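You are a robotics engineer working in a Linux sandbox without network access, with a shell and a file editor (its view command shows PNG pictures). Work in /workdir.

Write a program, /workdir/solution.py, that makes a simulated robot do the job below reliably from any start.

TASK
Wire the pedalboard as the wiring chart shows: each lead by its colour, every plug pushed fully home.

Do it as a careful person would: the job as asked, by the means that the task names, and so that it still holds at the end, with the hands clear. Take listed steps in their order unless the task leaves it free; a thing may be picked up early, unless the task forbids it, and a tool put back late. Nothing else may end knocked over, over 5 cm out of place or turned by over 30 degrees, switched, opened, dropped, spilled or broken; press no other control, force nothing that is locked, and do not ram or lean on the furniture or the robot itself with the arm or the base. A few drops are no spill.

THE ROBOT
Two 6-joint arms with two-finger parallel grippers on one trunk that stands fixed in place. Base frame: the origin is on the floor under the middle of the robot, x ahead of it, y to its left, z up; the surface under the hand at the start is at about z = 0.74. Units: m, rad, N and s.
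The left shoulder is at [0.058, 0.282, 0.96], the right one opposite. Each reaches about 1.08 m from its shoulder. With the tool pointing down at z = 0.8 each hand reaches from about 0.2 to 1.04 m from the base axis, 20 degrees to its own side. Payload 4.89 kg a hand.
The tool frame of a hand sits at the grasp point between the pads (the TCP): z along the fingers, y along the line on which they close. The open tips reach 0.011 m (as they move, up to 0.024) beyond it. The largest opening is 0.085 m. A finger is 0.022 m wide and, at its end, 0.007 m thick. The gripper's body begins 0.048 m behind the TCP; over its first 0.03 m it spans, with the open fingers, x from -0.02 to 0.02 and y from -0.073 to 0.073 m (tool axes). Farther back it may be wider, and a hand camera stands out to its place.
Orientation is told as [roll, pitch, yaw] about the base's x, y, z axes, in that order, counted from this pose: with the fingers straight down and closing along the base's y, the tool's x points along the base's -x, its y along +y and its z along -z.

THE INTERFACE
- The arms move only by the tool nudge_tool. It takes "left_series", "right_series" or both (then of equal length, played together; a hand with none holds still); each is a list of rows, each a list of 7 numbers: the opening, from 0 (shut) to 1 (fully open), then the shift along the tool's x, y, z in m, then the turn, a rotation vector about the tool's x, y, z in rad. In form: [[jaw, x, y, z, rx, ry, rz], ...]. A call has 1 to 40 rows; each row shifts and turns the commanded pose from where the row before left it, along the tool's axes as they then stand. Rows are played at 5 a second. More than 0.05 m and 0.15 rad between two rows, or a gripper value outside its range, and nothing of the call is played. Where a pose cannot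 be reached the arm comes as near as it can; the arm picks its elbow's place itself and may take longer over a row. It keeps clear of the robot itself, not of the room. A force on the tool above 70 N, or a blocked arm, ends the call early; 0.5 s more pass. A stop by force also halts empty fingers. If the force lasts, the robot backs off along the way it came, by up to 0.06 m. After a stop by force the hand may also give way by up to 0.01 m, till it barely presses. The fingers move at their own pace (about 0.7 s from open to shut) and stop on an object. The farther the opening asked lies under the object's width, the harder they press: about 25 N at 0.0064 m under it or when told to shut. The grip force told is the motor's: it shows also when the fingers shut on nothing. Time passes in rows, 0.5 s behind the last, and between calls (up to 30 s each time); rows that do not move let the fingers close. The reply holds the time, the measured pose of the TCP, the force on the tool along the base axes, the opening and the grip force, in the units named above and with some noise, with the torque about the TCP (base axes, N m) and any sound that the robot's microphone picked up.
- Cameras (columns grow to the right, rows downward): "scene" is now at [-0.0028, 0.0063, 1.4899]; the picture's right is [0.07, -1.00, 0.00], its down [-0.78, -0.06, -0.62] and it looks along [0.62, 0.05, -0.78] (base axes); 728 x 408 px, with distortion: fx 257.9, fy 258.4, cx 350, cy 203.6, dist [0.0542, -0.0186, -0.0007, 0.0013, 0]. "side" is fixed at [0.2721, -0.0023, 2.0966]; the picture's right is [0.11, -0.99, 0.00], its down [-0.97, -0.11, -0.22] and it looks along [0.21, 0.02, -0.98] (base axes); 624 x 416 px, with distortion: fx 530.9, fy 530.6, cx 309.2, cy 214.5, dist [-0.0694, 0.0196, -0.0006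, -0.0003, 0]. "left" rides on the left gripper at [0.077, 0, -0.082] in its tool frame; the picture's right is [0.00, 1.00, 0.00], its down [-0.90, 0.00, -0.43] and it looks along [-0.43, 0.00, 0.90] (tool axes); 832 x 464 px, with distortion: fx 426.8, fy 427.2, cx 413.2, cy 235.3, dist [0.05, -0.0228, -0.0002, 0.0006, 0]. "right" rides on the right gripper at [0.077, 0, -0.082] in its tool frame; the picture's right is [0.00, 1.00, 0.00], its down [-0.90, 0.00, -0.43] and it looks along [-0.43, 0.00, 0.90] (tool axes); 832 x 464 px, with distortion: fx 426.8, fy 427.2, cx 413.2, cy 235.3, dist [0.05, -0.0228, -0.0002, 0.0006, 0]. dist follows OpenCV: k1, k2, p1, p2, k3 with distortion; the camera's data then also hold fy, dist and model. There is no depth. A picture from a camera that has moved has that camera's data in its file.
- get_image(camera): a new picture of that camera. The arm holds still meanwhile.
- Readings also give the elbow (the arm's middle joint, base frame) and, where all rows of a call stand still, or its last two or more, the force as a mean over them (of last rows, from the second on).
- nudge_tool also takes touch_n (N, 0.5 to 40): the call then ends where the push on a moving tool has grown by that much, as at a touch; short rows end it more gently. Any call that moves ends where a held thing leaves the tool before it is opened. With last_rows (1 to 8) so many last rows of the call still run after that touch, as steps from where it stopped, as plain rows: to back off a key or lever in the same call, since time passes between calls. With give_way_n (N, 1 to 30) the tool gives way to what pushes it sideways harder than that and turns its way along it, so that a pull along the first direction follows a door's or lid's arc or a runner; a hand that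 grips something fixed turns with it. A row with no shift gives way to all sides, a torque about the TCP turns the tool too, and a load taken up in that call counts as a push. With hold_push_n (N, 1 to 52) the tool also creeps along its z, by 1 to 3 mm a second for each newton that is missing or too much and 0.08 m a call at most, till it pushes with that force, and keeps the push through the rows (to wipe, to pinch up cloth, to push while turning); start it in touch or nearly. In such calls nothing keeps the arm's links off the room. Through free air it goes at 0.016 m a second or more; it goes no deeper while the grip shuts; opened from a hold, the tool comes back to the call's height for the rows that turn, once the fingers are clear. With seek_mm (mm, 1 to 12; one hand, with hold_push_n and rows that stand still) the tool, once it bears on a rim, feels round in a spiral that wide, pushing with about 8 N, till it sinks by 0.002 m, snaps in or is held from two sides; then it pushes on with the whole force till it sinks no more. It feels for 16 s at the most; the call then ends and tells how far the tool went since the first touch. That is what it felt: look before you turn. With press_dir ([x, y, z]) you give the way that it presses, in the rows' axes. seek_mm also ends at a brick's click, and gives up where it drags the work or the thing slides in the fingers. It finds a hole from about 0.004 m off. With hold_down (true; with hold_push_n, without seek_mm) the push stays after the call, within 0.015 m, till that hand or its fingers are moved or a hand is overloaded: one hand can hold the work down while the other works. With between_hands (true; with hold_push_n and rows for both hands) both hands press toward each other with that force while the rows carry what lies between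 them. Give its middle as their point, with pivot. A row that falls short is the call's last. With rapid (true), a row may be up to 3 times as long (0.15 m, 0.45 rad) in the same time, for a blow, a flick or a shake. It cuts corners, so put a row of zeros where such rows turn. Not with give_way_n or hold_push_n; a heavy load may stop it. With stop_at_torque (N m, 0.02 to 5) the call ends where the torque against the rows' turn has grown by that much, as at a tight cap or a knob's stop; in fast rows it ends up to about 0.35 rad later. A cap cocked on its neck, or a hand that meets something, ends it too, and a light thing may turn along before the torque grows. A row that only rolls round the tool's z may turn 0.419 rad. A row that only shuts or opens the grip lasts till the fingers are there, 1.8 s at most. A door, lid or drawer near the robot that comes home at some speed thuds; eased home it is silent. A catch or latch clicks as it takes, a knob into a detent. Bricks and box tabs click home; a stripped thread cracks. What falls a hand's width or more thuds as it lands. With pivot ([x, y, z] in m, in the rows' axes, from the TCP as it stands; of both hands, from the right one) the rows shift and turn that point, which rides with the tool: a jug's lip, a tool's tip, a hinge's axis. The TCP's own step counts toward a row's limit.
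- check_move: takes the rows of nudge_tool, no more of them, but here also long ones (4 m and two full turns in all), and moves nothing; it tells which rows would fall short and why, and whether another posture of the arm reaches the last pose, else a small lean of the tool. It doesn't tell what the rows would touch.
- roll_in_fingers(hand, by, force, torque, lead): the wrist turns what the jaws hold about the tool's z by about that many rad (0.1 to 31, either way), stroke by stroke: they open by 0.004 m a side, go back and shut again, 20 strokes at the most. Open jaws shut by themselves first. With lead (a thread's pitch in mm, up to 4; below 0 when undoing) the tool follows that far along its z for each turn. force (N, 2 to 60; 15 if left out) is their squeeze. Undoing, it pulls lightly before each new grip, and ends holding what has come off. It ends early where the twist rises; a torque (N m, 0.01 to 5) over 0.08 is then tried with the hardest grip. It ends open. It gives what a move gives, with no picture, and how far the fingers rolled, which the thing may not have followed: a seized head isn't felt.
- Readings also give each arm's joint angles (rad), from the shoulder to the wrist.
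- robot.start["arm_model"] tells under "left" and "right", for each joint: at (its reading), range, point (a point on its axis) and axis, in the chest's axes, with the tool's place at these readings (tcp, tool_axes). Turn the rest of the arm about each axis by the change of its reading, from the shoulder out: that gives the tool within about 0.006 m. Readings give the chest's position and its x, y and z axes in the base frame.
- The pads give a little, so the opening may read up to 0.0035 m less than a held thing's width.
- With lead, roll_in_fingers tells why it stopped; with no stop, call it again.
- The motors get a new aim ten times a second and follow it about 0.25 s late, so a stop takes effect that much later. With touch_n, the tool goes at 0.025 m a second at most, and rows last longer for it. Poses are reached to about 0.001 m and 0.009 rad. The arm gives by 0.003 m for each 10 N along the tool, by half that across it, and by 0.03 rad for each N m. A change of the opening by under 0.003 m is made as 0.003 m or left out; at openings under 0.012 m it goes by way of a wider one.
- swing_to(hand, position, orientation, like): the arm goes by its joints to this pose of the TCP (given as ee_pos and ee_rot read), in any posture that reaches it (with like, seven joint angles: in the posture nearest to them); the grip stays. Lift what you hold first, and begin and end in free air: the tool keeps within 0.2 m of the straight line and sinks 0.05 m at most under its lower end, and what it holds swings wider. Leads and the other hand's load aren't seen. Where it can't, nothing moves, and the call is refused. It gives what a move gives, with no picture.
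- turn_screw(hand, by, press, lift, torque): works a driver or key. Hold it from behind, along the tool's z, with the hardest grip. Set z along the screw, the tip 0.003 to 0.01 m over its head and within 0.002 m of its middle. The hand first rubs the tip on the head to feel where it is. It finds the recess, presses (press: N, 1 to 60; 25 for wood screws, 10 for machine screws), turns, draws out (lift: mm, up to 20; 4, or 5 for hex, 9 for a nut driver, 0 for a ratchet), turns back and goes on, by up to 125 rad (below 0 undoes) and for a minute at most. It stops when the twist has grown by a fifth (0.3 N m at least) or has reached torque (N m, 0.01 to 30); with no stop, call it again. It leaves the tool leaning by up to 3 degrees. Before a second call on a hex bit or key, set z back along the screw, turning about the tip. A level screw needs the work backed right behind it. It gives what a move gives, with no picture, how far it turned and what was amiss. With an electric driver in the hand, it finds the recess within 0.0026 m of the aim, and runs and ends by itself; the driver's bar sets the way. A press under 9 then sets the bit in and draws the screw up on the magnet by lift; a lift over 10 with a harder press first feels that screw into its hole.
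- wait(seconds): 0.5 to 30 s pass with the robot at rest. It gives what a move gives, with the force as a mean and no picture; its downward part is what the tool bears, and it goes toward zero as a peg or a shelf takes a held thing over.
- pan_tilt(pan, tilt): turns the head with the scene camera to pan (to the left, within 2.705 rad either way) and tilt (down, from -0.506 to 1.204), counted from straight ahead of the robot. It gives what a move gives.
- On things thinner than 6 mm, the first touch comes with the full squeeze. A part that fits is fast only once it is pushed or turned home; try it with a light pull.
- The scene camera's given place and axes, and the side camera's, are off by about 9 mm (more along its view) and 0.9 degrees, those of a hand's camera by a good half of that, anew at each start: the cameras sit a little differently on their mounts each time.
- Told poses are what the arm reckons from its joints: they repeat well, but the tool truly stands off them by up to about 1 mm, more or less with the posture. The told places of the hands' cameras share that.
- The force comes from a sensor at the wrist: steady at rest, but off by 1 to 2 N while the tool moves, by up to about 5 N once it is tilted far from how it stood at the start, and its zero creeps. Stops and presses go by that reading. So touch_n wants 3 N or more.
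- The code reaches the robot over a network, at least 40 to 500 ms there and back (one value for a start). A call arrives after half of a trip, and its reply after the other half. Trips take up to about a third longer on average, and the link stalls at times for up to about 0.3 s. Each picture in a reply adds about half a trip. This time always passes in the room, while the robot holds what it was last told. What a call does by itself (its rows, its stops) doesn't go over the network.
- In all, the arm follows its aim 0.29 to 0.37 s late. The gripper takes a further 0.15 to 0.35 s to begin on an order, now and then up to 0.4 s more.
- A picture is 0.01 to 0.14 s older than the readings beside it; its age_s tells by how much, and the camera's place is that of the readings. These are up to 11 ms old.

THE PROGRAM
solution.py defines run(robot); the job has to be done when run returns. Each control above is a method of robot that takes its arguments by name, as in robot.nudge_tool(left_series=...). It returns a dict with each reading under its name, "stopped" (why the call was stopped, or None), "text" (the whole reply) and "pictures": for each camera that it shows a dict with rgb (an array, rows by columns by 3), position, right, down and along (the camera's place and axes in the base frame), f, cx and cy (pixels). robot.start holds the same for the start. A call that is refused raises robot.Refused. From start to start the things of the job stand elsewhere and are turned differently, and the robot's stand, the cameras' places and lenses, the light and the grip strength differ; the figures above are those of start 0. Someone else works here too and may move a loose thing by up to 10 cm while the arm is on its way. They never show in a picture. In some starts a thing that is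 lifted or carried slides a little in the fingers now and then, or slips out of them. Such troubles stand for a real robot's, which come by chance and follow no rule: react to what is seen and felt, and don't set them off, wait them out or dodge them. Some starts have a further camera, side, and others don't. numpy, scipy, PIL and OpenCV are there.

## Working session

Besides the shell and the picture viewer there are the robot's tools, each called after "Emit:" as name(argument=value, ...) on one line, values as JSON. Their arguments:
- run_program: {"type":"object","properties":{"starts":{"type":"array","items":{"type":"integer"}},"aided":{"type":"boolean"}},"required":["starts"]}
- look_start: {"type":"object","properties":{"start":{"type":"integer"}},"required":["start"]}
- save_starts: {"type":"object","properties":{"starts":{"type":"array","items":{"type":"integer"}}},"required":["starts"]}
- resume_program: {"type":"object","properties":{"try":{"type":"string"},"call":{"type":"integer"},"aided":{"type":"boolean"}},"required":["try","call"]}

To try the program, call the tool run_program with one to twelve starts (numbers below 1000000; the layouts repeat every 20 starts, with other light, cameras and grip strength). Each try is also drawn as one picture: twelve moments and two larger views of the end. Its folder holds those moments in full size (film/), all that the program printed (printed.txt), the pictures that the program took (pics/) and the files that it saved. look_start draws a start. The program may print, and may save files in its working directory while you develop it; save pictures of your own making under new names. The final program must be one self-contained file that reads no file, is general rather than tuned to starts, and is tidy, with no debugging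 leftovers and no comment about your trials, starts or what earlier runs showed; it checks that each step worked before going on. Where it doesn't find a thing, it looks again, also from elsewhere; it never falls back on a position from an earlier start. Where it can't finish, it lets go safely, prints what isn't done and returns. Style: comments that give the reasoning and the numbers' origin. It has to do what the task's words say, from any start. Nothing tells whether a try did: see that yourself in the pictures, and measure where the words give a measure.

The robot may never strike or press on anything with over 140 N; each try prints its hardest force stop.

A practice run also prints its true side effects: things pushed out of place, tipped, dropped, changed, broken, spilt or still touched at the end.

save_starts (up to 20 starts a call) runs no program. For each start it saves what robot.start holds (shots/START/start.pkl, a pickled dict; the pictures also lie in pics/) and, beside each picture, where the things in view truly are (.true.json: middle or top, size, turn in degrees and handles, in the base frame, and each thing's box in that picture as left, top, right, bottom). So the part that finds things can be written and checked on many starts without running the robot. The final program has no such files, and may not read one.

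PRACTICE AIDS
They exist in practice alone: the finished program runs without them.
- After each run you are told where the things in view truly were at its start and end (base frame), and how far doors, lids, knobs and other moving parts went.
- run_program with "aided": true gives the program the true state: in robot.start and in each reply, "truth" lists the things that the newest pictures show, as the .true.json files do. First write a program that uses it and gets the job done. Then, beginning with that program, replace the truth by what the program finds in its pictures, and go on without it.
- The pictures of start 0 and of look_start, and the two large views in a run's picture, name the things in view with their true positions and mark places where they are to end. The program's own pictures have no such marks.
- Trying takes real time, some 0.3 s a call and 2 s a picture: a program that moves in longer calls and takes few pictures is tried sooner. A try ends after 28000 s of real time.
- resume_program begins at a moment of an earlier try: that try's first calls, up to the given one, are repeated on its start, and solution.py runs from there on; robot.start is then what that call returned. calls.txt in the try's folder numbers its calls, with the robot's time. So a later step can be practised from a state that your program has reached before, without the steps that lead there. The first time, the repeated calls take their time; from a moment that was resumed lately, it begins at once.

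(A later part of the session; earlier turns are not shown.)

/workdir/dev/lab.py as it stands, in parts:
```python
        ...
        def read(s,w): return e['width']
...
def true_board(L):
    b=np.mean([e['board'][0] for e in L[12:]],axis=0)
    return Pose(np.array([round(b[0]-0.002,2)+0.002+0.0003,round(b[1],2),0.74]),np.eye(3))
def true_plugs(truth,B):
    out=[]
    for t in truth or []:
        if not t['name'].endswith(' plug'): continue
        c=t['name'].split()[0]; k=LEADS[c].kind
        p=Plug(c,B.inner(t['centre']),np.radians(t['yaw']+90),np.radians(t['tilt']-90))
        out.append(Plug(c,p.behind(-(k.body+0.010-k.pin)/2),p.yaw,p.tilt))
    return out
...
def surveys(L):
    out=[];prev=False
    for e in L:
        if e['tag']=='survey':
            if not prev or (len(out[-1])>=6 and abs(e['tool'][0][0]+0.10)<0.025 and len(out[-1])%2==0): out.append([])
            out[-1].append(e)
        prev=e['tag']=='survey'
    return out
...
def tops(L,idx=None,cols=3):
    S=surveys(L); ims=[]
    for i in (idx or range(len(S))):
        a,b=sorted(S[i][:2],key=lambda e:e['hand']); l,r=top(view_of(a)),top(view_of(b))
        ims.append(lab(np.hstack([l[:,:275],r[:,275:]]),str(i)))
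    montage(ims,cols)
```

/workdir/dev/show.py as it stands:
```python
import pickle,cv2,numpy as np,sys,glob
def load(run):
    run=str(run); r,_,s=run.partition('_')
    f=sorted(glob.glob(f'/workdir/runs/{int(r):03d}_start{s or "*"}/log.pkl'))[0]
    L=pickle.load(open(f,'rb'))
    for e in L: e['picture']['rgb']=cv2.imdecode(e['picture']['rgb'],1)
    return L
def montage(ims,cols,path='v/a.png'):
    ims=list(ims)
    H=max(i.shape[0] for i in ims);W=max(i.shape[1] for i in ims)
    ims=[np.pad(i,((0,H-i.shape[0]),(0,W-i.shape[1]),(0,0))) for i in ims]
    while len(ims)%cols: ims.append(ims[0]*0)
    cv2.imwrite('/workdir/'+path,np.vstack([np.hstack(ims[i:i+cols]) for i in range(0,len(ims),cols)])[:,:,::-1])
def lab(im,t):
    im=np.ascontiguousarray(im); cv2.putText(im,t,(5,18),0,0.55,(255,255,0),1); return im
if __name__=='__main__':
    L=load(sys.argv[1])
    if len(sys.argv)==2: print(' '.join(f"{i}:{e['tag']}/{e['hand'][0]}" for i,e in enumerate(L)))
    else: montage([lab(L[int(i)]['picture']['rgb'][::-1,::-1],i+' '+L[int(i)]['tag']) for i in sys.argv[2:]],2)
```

Emit:
run_program(starts=[32,52,72,20,40,46,66,28,48,58,24,22], aided=true)

```text
start 32: the program ran to its end; ended at 762 s after 455 calls; force stops 0; side effects: none; picture: runs/019_start32/film.png
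truly, at the start (base frame, m): yellow lead middle [0.607, 0.113, 0.743]; yellow plug middle [0.723, 0.153, 0.746], turned -100.0 degrees; yellow plug middle [0.702, 0.036, 0.746], turned -101.0 degrees; red lead middle [0.663, 0.054, 0.743]; red plug middle [0.784, 0.103, 0.747], turned -95.0 degrees; red plug middle [0.773, -0.017, 0.747], turned -95.0 degrees; white lead middle [0.681, -0.15, 0.744]; white plug middle [0.765, -0.06, 0.746], turned -72.0 degrees; white plug middle [0.801, -0.176, 0.746], turned -73.0 degrees; blue lead middle [0.631, -0.248, 0.743]; blue plug middle [0.762, -0.251, 0.747], turned -120.0 degrees; blue plug middle [0.705, -0.358, 0.747], turned -120.0 degrees
truly, at the end (base frame, m): yellow lead middle [0.765, 0.095, 0.761]; yellow plug middle [0.87, 0.13, 0.781], turned -90.0 degrees; yellow plug middle [0.87, 0.057, 0.781], turned -90.0 degrees; red lead middle [0.776, 0.055, 0.759]; red plug middle [0.876, 0.17, 0.781], turned -90.0 degrees; red plug middle [0.876, -0.061, 0.781], turned -90.0 degrees; white lead middle [0.769, -0.064, 0.762]; white plug middle [0.87, 0.009, 0.781], turned -90.0 degrees; white plug middle [0.87, -0.1, 0.78], turned -89.0 degrees; blue lead middle [0.761, -0.179, 0.76]; blue plug middle [0.876, -0.139, 0.781], turned -90.0 degrees; blue plug middle [0.876, -0.223, 0.781], turned -90.0 degrees
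 pull [13.6 13.8 14.  14.2 14.4 14.6 14.8 15.  15.2 15.4  3.7  2.3  2.4  2.6  2.8  3.   3.5] 12 [   1.9 -110.     0. ] [-27.6 -49.2   0. ] | All eight plugs are home.

start 52: the program ran to its end; ended at 698 s after 460 calls; force stops 0; side effects: none; picture: runs/019_start52/film.png
truly, at the start (base frame, m): yellow lead middle [0.607, 0.113, 0.743]; yellow plug middle [0.723, 0.153, 0.746], turned -100.0 degrees; yellow plug middle [0.702, 0.036, 0.746], turned -101.0 degrees; red lead middle [0.663, 0.054, 0.743]; red plug middle [0.784, 0.103, 0.747], turned -95.0 degrees; red plug middle [0.773, -0.017, 0.747], turned -95.0 degrees; white lead middle [0.681, -0.15, 0.744]; white plug middle [0.765, -0.06, 0.746], turned -72.0 degrees; white plug middle [0.801, -0.176, 0.746], turned -73.0 degrees; blue lead middle [0.631, -0.248, 0.743]; blue plug middle [0.762, -0.251, 0.747], turned -120.0 degrees; blue plug middle [0.705, -0.358, 0.747], turned -120.0 degrees
truly, at the end (base frame, m): yellow lead middle [0.765, 0.092, 0.761]; yellow plug middle [0.87, 0.13, 0.781], turned -90.0 degrees; yellow plug middle [0.87, 0.057, 0.781], turned -90.0 degrees; red lead middle [0.776, 0.055, 0.759]; red plug middle [0.876, 0.17, 0.781], turned -90.0 degrees; red plug middle [0.876, -0.061, 0.781], turned -90.0 degrees; white lead middle [0.768, -0.063, 0.761]; white plug middle [0.87, 0.009, 0.781], turned -90.0 degrees; white plug middle [0.869, -0.1, 0.78], turned -89.0 degrees; blue lead middle [0.761, -0.177, 0.76]; blue plug middle [0.876, -0.139, 0.781], turned -90.0 degrees; blue plug middle [0.876, -0.223, 0.781], turned -90.0 degrees
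 pull [13.6 13.8 14.  14.2 14.4 14.6 14.8 15.  15.2 15.4  3.8  2.3  2.4  2.6  2.8  3.   3.5] 12 [  -0.5 -110.     0. ] [-27.  -44.8   0. ] | All eight plugs are home.

start 72: the program ran to its end; ended at 845 s after 419 calls; force stops 0; side effects: none; picture: runs/019_start72/film.png
truly, at the start (base frame, m): yellow lead middle [0.607, 0.113, 0.743]; yellow plug middle [0.723, 0.153, 0.746], turned -100.0 degrees; yellow plug middle [0.702, 0.036, 0.746], turned -101.0 degrees; red lead middle [0.663, 0.054, 0.743]; red plug middle [0.784, 0.103, 0.747], turned -95.0 degrees; red plug middle [0.773, -0.016, 0.747], turned -95.0 degrees; white lead middle [0.681, -0.149, 0.744]; white plug middle [0.765, -0.06, 0.746], turned -72.0 degrees; white plug middle [0.801, -0.175, 0.746], turned -73.0 degrees; blue lead middle [0.631, -0.248, 0.743]; blue plug middle [0.762, -0.251, 0.747], turned -120.0 degrees; blue plug middle [0.705, -0.357, 0.747], turned -120.0 degrees
truly, at the end (base frame, m): yellow lead middle [0.765, 0.097, 0.761]; yellow plug middle [0.87, 0.13, 0.781], turned -90.0 degrees; yellow plug middle [0.87, 0.057, 0.781], turned -90.0 degrees; red lead middle [0.777, 0.047, 0.763]; red plug middle [0.876, 0.17, 0.781], turned -89.0 degrees; red plug middle [0.876, -0.061, 0.781], turned -90.0 degrees; white lead middle [0.768, -0.062, 0.761]; white plug middle [0.87, 0.009, 0.781], turned -90.0 degrees; white plug middle [0.87, -0.1, 0.781], turned -90.0 degrees; blue lead middle [0.762, -0.173, 0.761]; blue plug middle [0.876, -0.139, 0.781], turned -90.0 degrees; blue plug middle [0.876, -0.223, 0.781], turned -90.0 degrees
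All eight plugs are home.

start 20: the program ran to its end; ended at 643 s after 422 calls; force stops 0; side effects: none; picture: runs/019_start20/film.png
truly, at the start (base frame, m): yellow lead middle [0.537, 0.137, 0.743]; yellow plug middle [0.645, 0.197, 0.746], turned -90.0 degrees; yellow plug middle [0.642, 0.077, 0.746], turned -91.0 degrees; red lead middle [0.49, 0.078, 0.744]; red plug middle [0.609, 0.139, 0.747], turned -84.0 degrees; red plug middle [0.606, 0.021, 0.747], turned -91.0 degrees; white lead middle [0.448, 0.072, 0.745]; white plug middle [0.567, 0.099, 0.746], turned -106.0 degrees; white plug middle [0.533, -0.02, 0.746], turned -111.0 degrees; blue lead middle [0.503, -0.178, 0.743]; blue plug middle [0.61, -0.102, 0.747], turned -82.0 degrees; blue plug middle [0.626, -0.221, 0.747], turned -82.0 degrees
truly, at the end (base frame, m): yellow lead middle [0.577, 0.115, 0.762]; yellow plug middle [0.67, 0.18, 0.781], turned -90.0 degrees; yellow plug middle [0.67, 0.107, 0.781], turned -90.0 degrees; red lead middle [0.575, 0.105, 0.761]; red plug middle [0.676, 0.22, 0.781], turned -90.0 degrees; red plug middle [0.676, -0.011, 0.781], turned -90.0 degrees; white lead middle [0.565, 0.003, 0.761]; white plug middle [0.67, 0.059, 0.781], turned -90.0 degrees; white plug middle [0.67, -0.05, 0.781], turned -90.0 degrees; blue lead middle [0.561, -0.13, 0.761]; blue plug middle [0.676, -0.089, 0.781], turned -90.0 degrees; blue plug middle [0.676, -0.173, 0.781], turned -90.0 degrees; flannel middle [0.618, -0.702, 0.764], its own corners [[0.657, -0.702, 0.741], [0.612, -0.792, 0.741], [0.588, -0.735, 0.741], [0.606, -0.557, 0.741]], 23% lying open
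All eight plugs are home.

start 40: the program ran to its end; ended at 630 s after 412 calls; force stops 0; side effects: none; picture: runs/019_start40/film.png
truly, at the start (base frame, m): yellow lead middle [0.537, 0.137, 0.743]; yellow plug middle [0.645, 0.197, 0.746], turned -90.0 degrees; yellow plug middle [0.642, 0.077, 0.746], turned -91.0 degrees; red lead middle [0.49, 0.078, 0.744]; red plug middle [0.609, 0.139, 0.747], turned -84.0 degrees; red plug middle [0.606, 0.021, 0.747], turned -91.0 degrees; white lead middle [0.448, 0.072, 0.745]; white plug middle [0.567, 0.099, 0.746], turned -106.0 degrees; white plug middle [0.533, -0.02, 0.746], turned -111.0 degrees; blue lead middle [0.503, -0.178, 0.743]; blue plug middle [0.61, -0.102, 0.747], turned -82.0 degrees; blue plug middle [0.626, -0.221, 0.747], turned -82.0 degrees; wiring chart middle [0.907, 0.005, 0.885], turned -90.0 degrees
truly, at the end (base frame, m): yellow lead middle [0.565, 0.137, 0.76]; yellow plug middle [0.67, 0.18, 0.781], turned -90.0 degrees; yellow plug middle [0.67, 0.107, 0.781], turned -90.0 degrees; red lead middle [0.575, 0.106, 0.765]; red plug middle [0.676, 0.22, 0.781], turned -90.0 degrees; red plug middle [0.676, -0.011, 0.781], turned -90.0 degrees; white lead middle [0.565, 0.003, 0.761]; white plug middle [0.67, 0.059, 0.781], turned -90.0 degrees; white plug middle [0.67, -0.05, 0.781], turned -90.0 degrees; blue lead middle [0.561, -0.131, 0.761]; blue plug middle [0.676, -0.089, 0.781], turned -90.0 degrees; blue plug middle [0.676, -0.173, 0.781], turned -90.0 degrees; flannel middle [0.618, -0.702, 0.764], its own corners [[0.657, -0.702, 0.741], [0.612, -0.792, 0.741], [0.588, -0.735, 0.741], [0.606, -0.557, 0.741]], 23% lying open
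All eight plugs are home.

start 46: the program ran to its end; ended at 826 s after 463 calls; force stops 0; side effects: none; picture: runs/019_start46/film.png
truly, at the start (base frame, m): yellow lead middle [0.618, 0.361, 0.743]; yellow plug middle [0.726, 0.419, 0.746], turned -91.0 degrees; yellow plug middle [0.724, 0.299, 0.746], turned -91.0 degrees; red lead middle [0.541, -0.027, 0.744]; red plug middle [0.625, 0.072, 0.747], turned -67.0 degrees; red plug middle [0.672, -0.036, 0.747], turned -69.0 degrees; white lead middle [0.618, -0.021, 0.743]; white plug middle [0.731, 0.026, 0.746], turned -96.0 degrees; white plug middle [0.717, -0.091, 0.746], turned -95.0 degrees; blue lead middle [0.638, -0.285, 0.743]; blue plug middle [0.722, -0.184, 0.747], turned -67.0 degrees; blue plug middle [0.768, -0.295, 0.747], turned -67.0 degrees
truly, at the end (base frame, m): yellow lead middle [0.665, 0.191, 0.76]; yellow plug middle [0.77, 0.23, 0.781], turned -90.0 degrees; yellow plug middle [0.77, 0.157, 0.781], turned -90.0 degrees; red lead middle [0.674, 0.154, 0.767]; red plug middle [0.776, 0.27, 0.781], turned -90.0 degrees; red plug middle [0.776, 0.039, 0.781], turned -90.0 degrees; white lead middle [0.665, 0.055, 0.76]; white plug middle [0.77, 0.109, 0.781], turned -90.0 degrees; white plug middle [0.77, 0.0, 0.781], turned -90.0 degrees; blue lead middle [0.661, -0.08, 0.76]; blue plug middle [0.776, -0.039, 0.781], turned -90.0 degrees; blue plug middle [0.776, -0.123, 0.781], turned -90.0 degrees; flannel middle [0.718, -0.652, 0.764], its own corners [[0.757, -0.652, 0.741], [0.712, -0.742, 0.741], [0.688, -0.685, 0.741], [0.706, -0.507, 0.741]], 23% lying open
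TUNER OUT: something is under the fingers | All eight plugs are home.

start 66: the program ran to its end; ended at 949 s after 518 calls; force stops 0; side effects: none; picture: runs/019_start66/film.png
truly, at the start (base frame, m): yellow lead middle [0.618, 0.361, 0.743]; yellow plug middle [0.726, 0.419, 0.746], turned -91.0 degrees; yellow plug middle [0.724, 0.299, 0.746], turned -91.0 degrees; red lead middle [0.541, -0.027, 0.744]; red plug middle [0.625, 0.072, 0.747], turned -67.0 degrees; red plug middle [0.672, -0.036, 0.747], turned -69.0 degrees; white lead middle [0.618, -0.021, 0.743]; white plug middle [0.731, 0.026, 0.746], turned -96.0 degrees; white plug middle [0.717, -0.091, 0.746], turned -95.0 degrees; blue lead middle [0.638, -0.285, 0.743]; blue plug middle [0.722, -0.184, 0.747], turned -67.0 degrees; blue plug middle [0.768, -0.295, 0.747], turned -67.0 degrees
truly, at the end (base frame, m): yellow lead middle [0.665, 0.191, 0.761]; yellow plug middle [0.77, 0.23, 0.781], turned -90.0 degrees; yellow plug middle [0.77, 0.157, 0.781], turned -90.0 degrees; red lead middle [0.674, 0.154, 0.767]; red plug middle [0.776, 0.27, 0.781], turned -90.0 degrees; red plug middle [0.776, 0.039, 0.781], turned -90.0 degrees; white lead middle [0.665, 0.056, 0.76]; white plug middle [0.77, 0.109, 0.781], turned -89.0 degrees; white plug middle [0.77, 0.0, 0.781], turned -90.0 degrees; blue lead middle [0.661, -0.08, 0.761]; blue plug middle [0.776, -0.039, 0.781], turned -90.0 degrees; blue plug middle [0.776, -0.123, 0.781], turned -90.0 degrees; flannel middle [0.718, -0.652, 0.764], its own corners [[0.757, -0.652, 0.741], [0.712, -0.742, 0.741], [0.688, -0.685, 0.741], [0.706, -0.507, 0.741]], 23% lying open
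TUNER OUT: something is under the fingers |  press l@882 0.0068 | All eight plugs are home.

start 28: the program ran to its end; ended at 842 s after 424 calls; force stops 0; side effects: pb white lead is still touched; picture: runs/019_start28/film.png
truly, at the start (base frame, m): yellow lead middle [0.639, 0.133, 0.743]; yellow plug middle [0.694, 0.242, 0.746], turned -56.0 degrees; yellow plug middle [0.761, 0.142, 0.746], turned -56.0 degrees; red lead middle [0.642, -0.152, 0.743]; red plug middle [0.743, -0.067, 0.747], turned -78.0 degrees; red plug middle [0.769, -0.185, 0.747], turned -78.0 degrees; white lead middle [0.68, -0.205, 0.744]; white plug middle [0.776, -0.129, 0.746], turned -81.0 degrees; white plug middle [0.795, -0.248, 0.746], turned -82.0 degrees; blue lead middle [0.553, -0.266, 0.74]; blue plug middle [0.652, -0.181, 0.747], turned -77.0 degrees; blue plug middle [0.68, -0.296, 0.747], turned -76.0 degrees
truly, at the end (base frame, m): yellow lead middle [0.715, 0.043, 0.76]; yellow plug middle [0.82, 0.08, 0.781], turned -90.0 degrees; yellow plug middle [0.82, 0.007, 0.781], turned -90.0 degrees; red lead middle [0.726, -0.005, 0.768]; red plug middle [0.826, 0.12, 0.781], turned -90.0 degrees; red plug middle [0.826, -0.111, 0.781], turned -90.0 degrees; white lead middle [0.457, -0.49, 0.943]; white plug middle [0.479, -0.492, 0.839], turned -131.0 degrees; white plug middle [0.456, -0.509, 0.833], turned -117.0 degrees; blue lead middle [0.71, -0.227, 0.765]; blue plug middle [0.826, -0.189, 0.781], turned -90.0 degrees; blue plug middle [0.826, -0.273, 0.781], turned -90.0 degrees
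 pull [ 3.8  1.7  1.   0.8  1.2  4.5 34.9 41.  42.4 42.6 42.8 37.9 28.  22.  20.9 20.3 20.2] 4 [-78.7 -76.8   0. ] [-78.7 -76.8   0. ] | Not done: SUPPLY 18 V, DRIVE 18 V

start 48: the program ran to its end; ended at 833 s after 521 calls; force stops 0; side effects: none; picture: runs/019_start48/film.png
truly, at the start (base frame, m): yellow lead middle [0.639, 0.133, 0.743]; yellow plug middle [0.694, 0.242, 0.746], turned -56.0 degrees; yellow plug middle [0.761, 0.143, 0.746], turned -56.0 degrees; red lead middle [0.643, -0.151, 0.743]; red plug middle [0.743, -0.067, 0.747], turned -77.0 degrees; red plug middle [0.769, -0.185, 0.747], turned -78.0 degrees; white lead middle [0.68, -0.205, 0.744]; white plug middle [0.776, -0.129, 0.746], turned -81.0 degrees; white plug middle [0.795, -0.248, 0.746], turned -82.0 degrees; blue lead middle [0.553, -0.266, 0.74]; blue plug middle [0.652, -0.18, 0.747], turned -77.0 degrees; blue plug middle [0.68, -0.296, 0.747], turned -76.0 degrees
truly, at the end (base frame, m): yellow lead middle [0.715, 0.043, 0.759]; yellow plug middle [0.82, 0.08, 0.781], turned -90.0 degrees; yellow plug middle [0.82, 0.007, 0.781], turned -90.0 degrees; red lead middle [0.727, -0.004, 0.767]; red plug middle [0.826, 0.12, 0.781], turned -90.0 degrees; red plug middle [0.826, -0.111, 0.781], turned -90.0 degrees; white lead middle [0.716, -0.087, 0.761]; white plug middle [0.82, -0.041, 0.781], turned -90.0 degrees; white plug middle [0.82, -0.15, 0.781], turned -90.0 degrees; blue lead middle [0.711, -0.231, 0.761]; blue plug middle [0.826, -0.189, 0.781], turned -90.0 degrees; blue plug middle [0.826, -0.273, 0.781], turned -90.0 degrees
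 pull [ 7.2  2.8  1.3  0.9  1.   3.4 22.4 32.3] 4 [-79.7 -75.9   0. ] [-79.7 -75.9   0. ] |  pull [ 3.2  3.1  4.2  6.6 11.2 14.6 14.8 15.  15.2 10.4  3.5  2.3  2.4  2.6  2.8  3.1  3.6] 12 [-51.1 -74.1   0. ] [-38.8 -13.7   0. ] |  pull [ 0.9  0.6  0.5  0.8  1.8  6.3 14.8 15.  15.2 15.4  7.8  2.7  2.4  2.7  2.9  3.1  3.5] 3 [-45.1  21.5   0. ] [-45.1  21.5   0. ] | All eight plugs are home.

start 58: the program ran to its end; ended at 694 s after 430 calls; force stops 0; side effects: none; picture: runs/019_start58/film.png
truly, at the start (base frame, m): yellow lead middle [0.523, 0.235, 0.743]; yellow plug middle [0.633, 0.29, 0.746], turned -93.0 degrees; yellow plug middle [0.627, 0.17, 0.746], turned -93.0 degrees; red lead middle [0.485, 0.061, 0.744]; red plug middle [0.613, 0.088, 0.747], turned -105.0 degrees; red plug middle [0.582, -0.028, 0.747], turned -107.0 degrees; white lead middle [0.558, 0.002, 0.743]; white plug middle [0.674, 0.041, 0.746], turned -100.0 degrees; white plug middle [0.652, -0.077, 0.746], turned -101.0 degrees; blue lead middle [0.571, -0.261, 0.743]; blue plug middle [0.651, -0.157, 0.747], turned -65.0 degrees; blue plug middle [0.702, -0.265, 0.747], turned -65.0 degrees
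truly, at the end (base frame, m): yellow lead middle [0.615, 0.192, 0.76]; yellow plug middle [0.72, 0.23, 0.781], turned -90.0 degrees; yellow plug middle [0.72, 0.157, 0.781], turned -90.0 degrees; red lead middle [0.626, 0.15, 0.767]; red plug middle [0.726, 0.27, 0.781], turned -90.0 degrees; red plug middle [0.726, 0.039, 0.781], turned -90.0 degrees; white lead middle [0.615, 0.053, 0.76]; white plug middle [0.72, 0.109, 0.781], turned -90.0 degrees; white plug middle [0.72, 0.0, 0.781], turned -90.0 degrees; blue lead middle [0.611, -0.08, 0.761]; blue plug middle [0.726, -0.039, 0.781], turned -90.0 degrees; blue plug middle [0.726, -0.123, 0.781], turned -90.0 degrees; flannel middle [0.668, -0.652, 0.764], its own corners [[0.707, -0.652, 0.741], [0.662, -0.742, 0.741], [0.638, -0.685, 0.741], [0.656, -0.507, 0.741]], 23% lying open
All eight plugs are home.

start 24: the program ran to its end; ended at 670 s after 425 calls; force stops 0; side effects: none; picture: runs/019_start24/film.png
truly, at the start (base frame, m): yellow lead middle [0.652, -0.006, 0.744]; yellow plug middle [0.719, 0.09, 0.746], turned -69.0 degrees; yellow plug middle [0.78, -0.016, 0.746], turned -65.0 degrees; red lead middle [0.641, -0.013, 0.743]; red plug middle [0.759, 0.05, 0.747], turned -87.0 degrees; red plug middle [0.757, -0.07, 0.747], turned -88.0 degrees; white lead middle [0.611, -0.141, 0.743]; white plug middle [0.729, -0.108, 0.746], turned -103.0 degrees; white plug middle [0.701, -0.225, 0.746], turned -103.0 degrees; blue lead middle [0.669, -0.35, 0.743]; blue plug middle [0.78, -0.28, 0.747], turned -85.0 degrees; blue plug middle [0.79, -0.399, 0.747], turned -85.0 degrees
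truly, at the end (base frame, m): yellow lead middle [0.715, 0.042, 0.76]; yellow plug middle [0.82, 0.08, 0.781], turned -90.0 degrees; yellow plug middle [0.82, 0.007, 0.781], turned -90.0 degrees; red lead middle [0.725, 0.005, 0.763]; red plug middle [0.826, 0.12, 0.781], turned -90.0 degrees; red plug middle [0.826, -0.111, 0.781], turned -90.0 degrees; white lead middle [0.715, -0.095, 0.761]; white plug middle [0.82, -0.041, 0.781], turned -90.0 degrees; white plug middle [0.82, -0.15, 0.781], turned -90.0 degrees; blue lead middle [0.711, -0.23, 0.761]; blue plug middle [0.826, -0.189, 0.781], turned -90.0 degrees; blue plug middle [0.826, -0.273, 0.781], turned -90.0 degrees
All eight plugs are home.

start 22: the program ran to its end; ended at 659 s after 421 calls; force stops 0; side effects: none; picture: runs/019_start22/film.png
truly, at the start (base frame, m): yellow lead middle [0.576, 0.215, 0.742]; yellow plug middle [0.695, 0.24, 0.746], turned -108.0 degrees; yellow plug middle [0.659, 0.126, 0.746], turned -108.0 degrees; red lead middle [0.652, 0.023, 0.744]; red plug middle [0.77, 0.082, 0.747], turned -89.0 degrees; red plug middle [0.768, -0.037, 0.747], turned -91.0 degrees; white lead middle [0.685, -0.073, 0.743]; white plug middle [0.787, -0.005, 0.746], turned -86.0 degrees; white plug middle [0.796, -0.125, 0.746], turned -86.0 degrees; blue lead middle [0.629, -0.207, 0.743]; blue plug middle [0.7, -0.096, 0.747], turned -59.0 degrees; blue plug middle [0.76, -0.2, 0.747], turned -60.0 degrees
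truly, at the end (base frame, m): yellow lead middle [0.715, 0.145, 0.761]; yellow plug middle [0.82, 0.18, 0.781], turned -90.0 degrees; yellow plug middle [0.82, 0.107, 0.781], turned -90.0 degrees; red lead middle [0.724, 0.106, 0.766]; red plug middle [0.826, 0.22, 0.781], turned -90.0 degrees; red plug middle [0.826, -0.011, 0.781], turned -90.0 degrees; white lead middle [0.715, 0.003, 0.76]; white plug middle [0.82, 0.059, 0.781], turned -90.0 degrees; white plug middle [0.82, -0.05, 0.781], turned -89.0 degrees; blue lead middle [0.711, -0.13, 0.761]; blue plug middle [0.826, -0.089, 0.781], turned -90.0 degrees; blue plug middle [0.826, -0.173, 0.781], turned -90.0 degrees
All eight plugs are home.
```

```bash
cd /workdir; grep -A4 "^ pull" runs/019_start28/trace.txt | cut -c1-160; grep "^round\|^[A-Z]" runs/019_start28/trace.txt | cut -c1-130; cat > /tmp/a.py <<'EOF'
exec(open('/workdir/dev/lab.py').read())
L=load('19_28'); S=surveys(L); print([len(s) for s in S])
k=[i for i,s in enumerate(S) if len(s)>6][0]
ims=[]
for i in (k-1,k):
    for e in [e for e in S[i] if e['hand']=='right'][:1]+[e for e in S[i] if e['hand']=='left'][:1]:
        ims.append(lab(e['picture']['rgb'][::-1,::-1].copy(),f"{i} {e['hand']} w{e['width']:.4f}"))
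montage(ims,2)
EOF
python3 /tmp/a.py
```

```text
 pull [ 3.8  1.7  1.   0.8  1.2  4.5 34.9 41.  42.4 42.6 42.8 37.9 28.  22.  20.9 20.3 20.2] 4 [-78.7 -76.8   0. ] [-78.7 -76.8   0. ]
  entry [-0. -0.  0.] 15.68
  pinched r@658 0.0036
  matches r[0.78, 0.69, 0.69] y[0.73, 0.7, 0.2] w[0.78, 0.58, 0.34, 0.03] b[0.88, 0.59, 0.02]
round 8 6 [(41.6, 'DRIVE OUT'), (47.9, 'SUPPLY 18 V')]
round 8 0 [(1.4, 'SUPPLY 9 V'), (1.7, 'DRIVE IN'), (2.9, 'SUPPLY 18 V')]
SUPPLY 9 V l@93 y[-61.1  29.4   6.9] y34.1 t-0.1
round 8 1 [(4.1, 'TUNER 9 V'), (4.1, 'DRIVE IN'), (5.5, 'SUPPLY 18 V')]
TUNER 9 V l@183 y[-129.7  131.4    6.4] y55.5 t0.5
round 8 2 [(1.5, 'DRIVE IN'), (2.8, 'SUPPLY 18 V'), (3.8, 'DRIVE 18 V')]
DRIVE IN r@275 r[ -56.1 -303.9    7.5] y12.1 t0.4
round 8 3 [(8.2, 'TUNER OUT'), (9.3, 'DRIVE 18 V'), (13.5, 'SUPPLY 18 V')]
TUNER OUT l@364 r[ -82.9 -185.5    8. ] y3.2 t0.5
round 8 4 [(37.0, 'DRIVE 18 V'), (38.4, 'AMP IN'), (44.0, 'SUPPLY 18 V')]
DRIVE 18 V r@457 w[ -50.7 -356.9    6.7] y-42.3 t-0.9
round 8 5 [(43.6, 'AMP IN'), (44.4, 'SUPPLY 18 V'), (46.1, 'DRIVE OUT')]
AMP IN r@540 b[-147.6 -419.9    7.7] y-38.6 t-0.2
round 8 6 [(42.2, 'SUPPLY 18 V'), (44.4, 'DRIVE OUT')]
SUPPLY 18 V r@630 w[ -31.6 -247.3    6.5] y-58.8 t-1.4
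round 8 6 [(41.6, 'DRIVE OUT'), (47.9, 'SUPPLY 18 V')]
DRIVE OUT r@692 b[-173.  -171.5    8.1] y74.1 t1.0
round 6 6 []
Not done: SUPPLY 18 V, DRIVE 18 V
[6, 6, 6, 6, 6, 6, 6, 6, 10]
```

View /workdir/v/a.png

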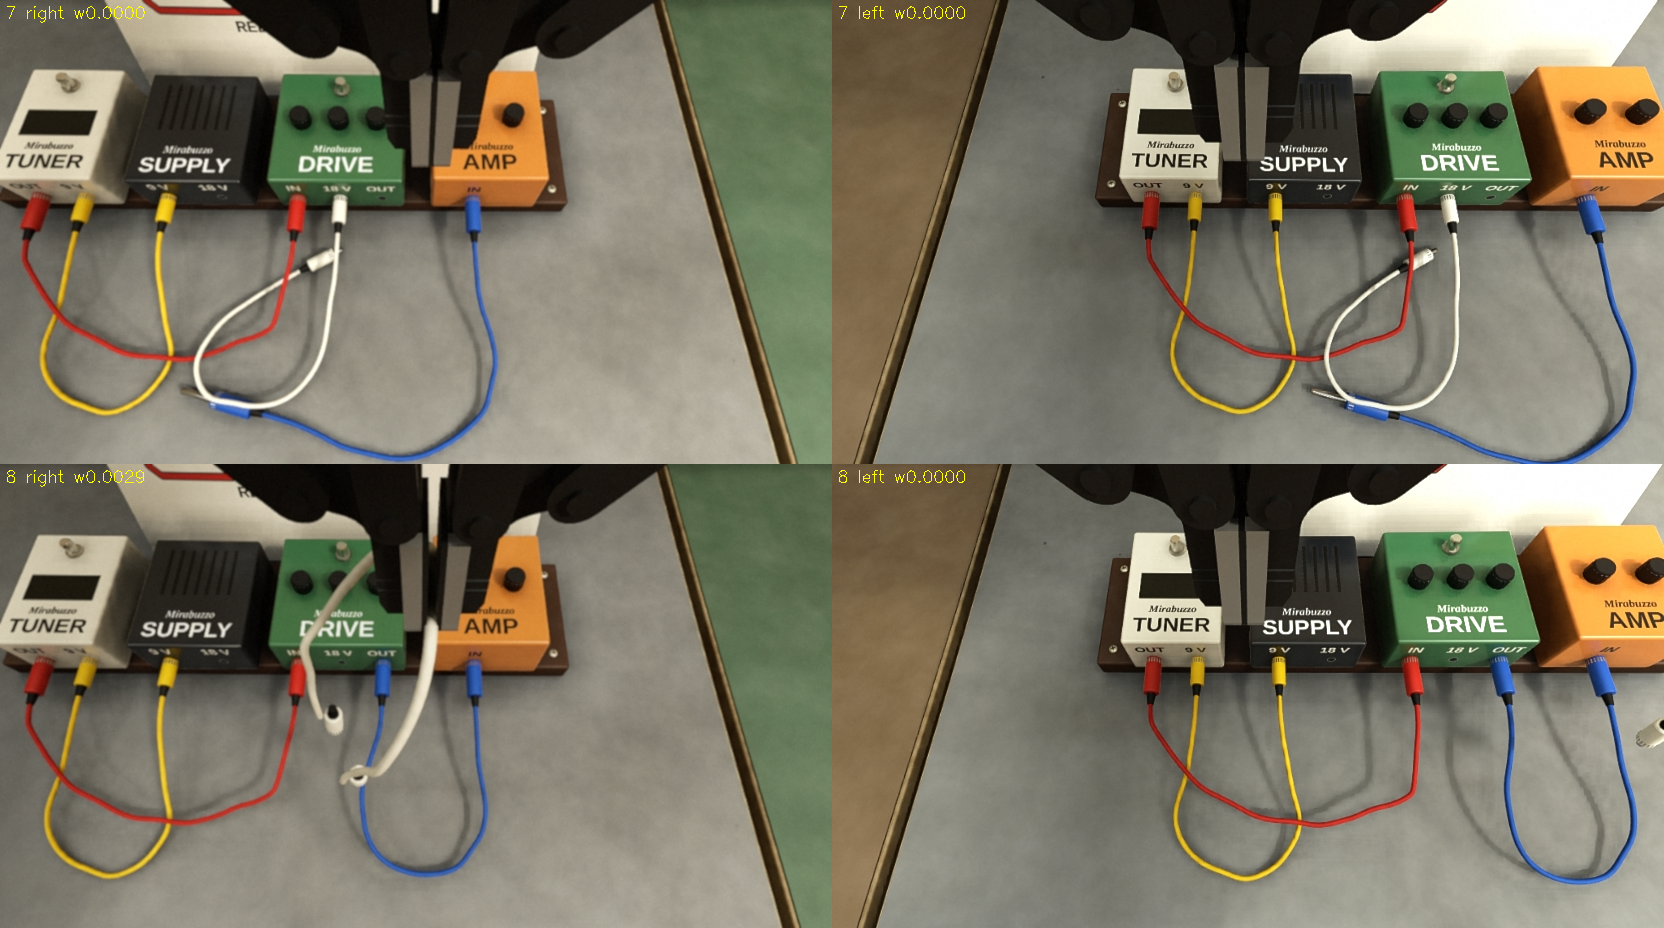

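```bash
cd /workdir; sed -n '/^DRIVE OUT r@692/,/matches/p' runs/019_start28/trace.txt | cut -c1-140; cat > /tmp/a.py <<'EOF'
exec(open('/workdir/dev/lab.py').read())
L=load('19_28'); ims=[]
for e in L:
    if 695<e['time']<800 and e['hand']=='right':
        print(e['tag'],e['time'],[(p.nose*1000).round() for p in true_plugs(e['truth'],true_board(L)) if p.colour=='white'])
        if e['tag']!='survey': ims.append(lab(e['picture']['rgb'][::-1,::-1][:,130:700].copy(),f"{e['tag']} {e['time']:.0f}"))
montage(ims[:3],3)
EOF
python3 /tmp/a.py; awk '$2>=715 && $2<=775' runs/019_start28/calls.txt | tr '\n' ';'
```

```text
DRIVE OUT r@692 b[-173.  -171.5    8.1] y74.1 t1.0
  rooms 0 [ 81 -11 -11] [ 81 -11 -11] [ 81 -11 -11]
 inspect r@712 b[-173.  -171.2    8.2] y75.2 t0.8 0.7042
  rooms 0 [ 81 -11 -11] [ 81 -11 -11] [ 81 -11 -11]
  entry [ 16. -12.   0.] 4.957
 pick r@725 [ 0.4 -0.4 -0.5] 0.0137 25.6
  withdraw 40.35
 sight r@740 0.5037 [-0.7 -0.1 -0.7] [-0.7 -0.3] [-0.  -0.2  0. ]
  ready [-2.8 -0.5  0.4]
  entered [18.8 -0.7  0.3] [-1.  -1.5  0. ] 1
  shoved [ -17.7 -309.5   60.6] [-18.5  -4.9   2.1] True 0.09942
  matches r[0.76, 0.69, 0.69] y[0.73, 0.7, 0.2] w[0.29, 0.03, 0.02] b[0.88, 0.83]
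inspect 708.1 [array([ -43., -261.,    6.]), array([   1., -270.,   41.])]
inspect 711.6 [array([ -43., -261.,    6.]), array([   1., -270.,   41.])]
sight 739.5 [array([  -5., -318.,    6.]), array([   1., -270.,   41.])]
survey 765.2 [array([ -88., -279.,  112.]), array([-125., -295.,  109.])]
survey 775.8 [array([-173., -507.,  151.]), array([-206., -514.,  154.])]
survey 784.6 [array([-254., -345.,  115.]), array([-276., -341.,  108.])]
survey 796.0 [array([-119., -609.,  114.]), array([-148., -617.,  108.])]
361 718.3 s nudge_tool;362 720.2 s nudge_tool;363 723.3 s nudge_tool;364 725.2 s nudge_tool;365 727.9 s nudge_tool;366 738.1 s nudge_tool;367 739.5 s wait;368 739.9 s get_image;369 741.6 s nudge_tool;370 742.9 s nudge_tool;371 744.2 s nudge_tool;372 745.5 s nudge_tool;373 746.8 s nudge_tool;374 751.3 s nudge_tool;375 754.2 s nudge_tool;376 755.8 s nudge_tool;377 758.0 s nudge_tool;378 759.6 s nudge_tool;379 760.9 s nudge_tool;380 763.8 s nudge_tool;381 765.2 s wait;382 765.6 s get_image;383 769.9 s nudge_tool;384 771.4 s wait;385 771.8 s get_image;386 774.5 s nudge_tool;
```

View /workdir/v/a.png

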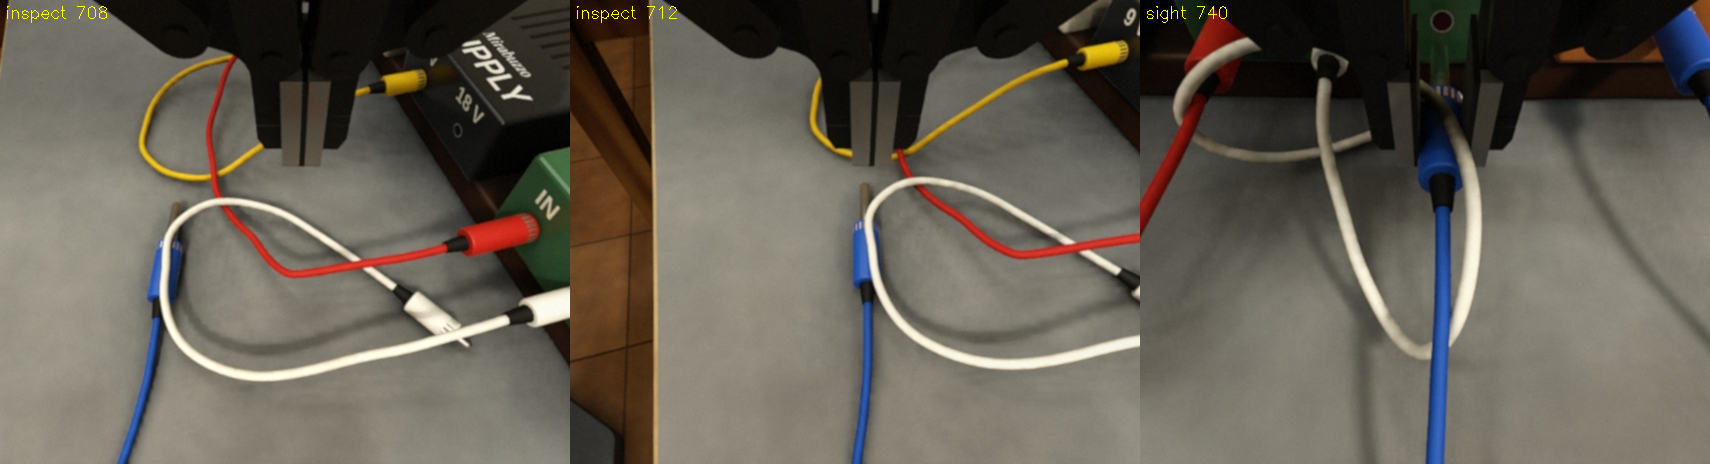

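```bash
cd /workdir; grep "^[A-Z]\|^ pull\|pinched" runs/019_start48/trace.txt | cut -c1-170 | sed 's/pull \[[^]]*\]/pull/'; cat > /tmp/a.py <<'EOF'
exec(open('/workdir/dev/lab.py').read())
L=load('19_48'); tops(L,[0,3,4,5,6,7,8,9,10])
EOF
python3 /tmp/a.py
```

```text
SUPPLY 9 V l@73 y[-61.3  29.4   7.5] y33.6 t-0.4
TUNER 9 V l@148 y[-129.8  131.2    6.8] y55.5 t0.4
DRIVE IN r@227 r[ -56.8 -303.2    8.1] y11.9 t-0.0
TUNER OUT l@300 r[ -83.3 -185.2    8.7] y2.5 t0.5
DRIVE 18 V r@376 w[ -52.9 -355.1    7.6] y-45.5 t-1.2
SUPPLY 18 V r@443 w[ -28.9 -248.4    7.4] y-59.5 t-2.0
 pull 4 [-79.7 -75.9   0. ] [-79.7 -75.9   0. ]
  pinched r@464 0.0036
DRIVE OUT r@490 b[-127.2 -207.7    8.7] y4.6 t0.4
AMP IN r@566 b[-146.1 -427.9    8. ] y-36.6 t-1.0
SUPPLY 18 V r@641 w[ -47.7 -256.4    7.2] y-47.7 t-7.6
 pull 12 [-51.1 -74.1   0. ] [-38.8 -13.7   0. ]
  pinched r@662 0.0031
SUPPLY 18 V r@690 w[ -11.  -198.8    7.9] y-8.3 t-0.2
 pull 3 [-45.1  21.5   0. ] [-45.1  21.5   0. ]
  pinched r@710 0.0023
SUPPLY 18 V r@736 w[ -51.4 -172.1    7.4] y-4.8 t-7.2
All eight plugs are home.
```

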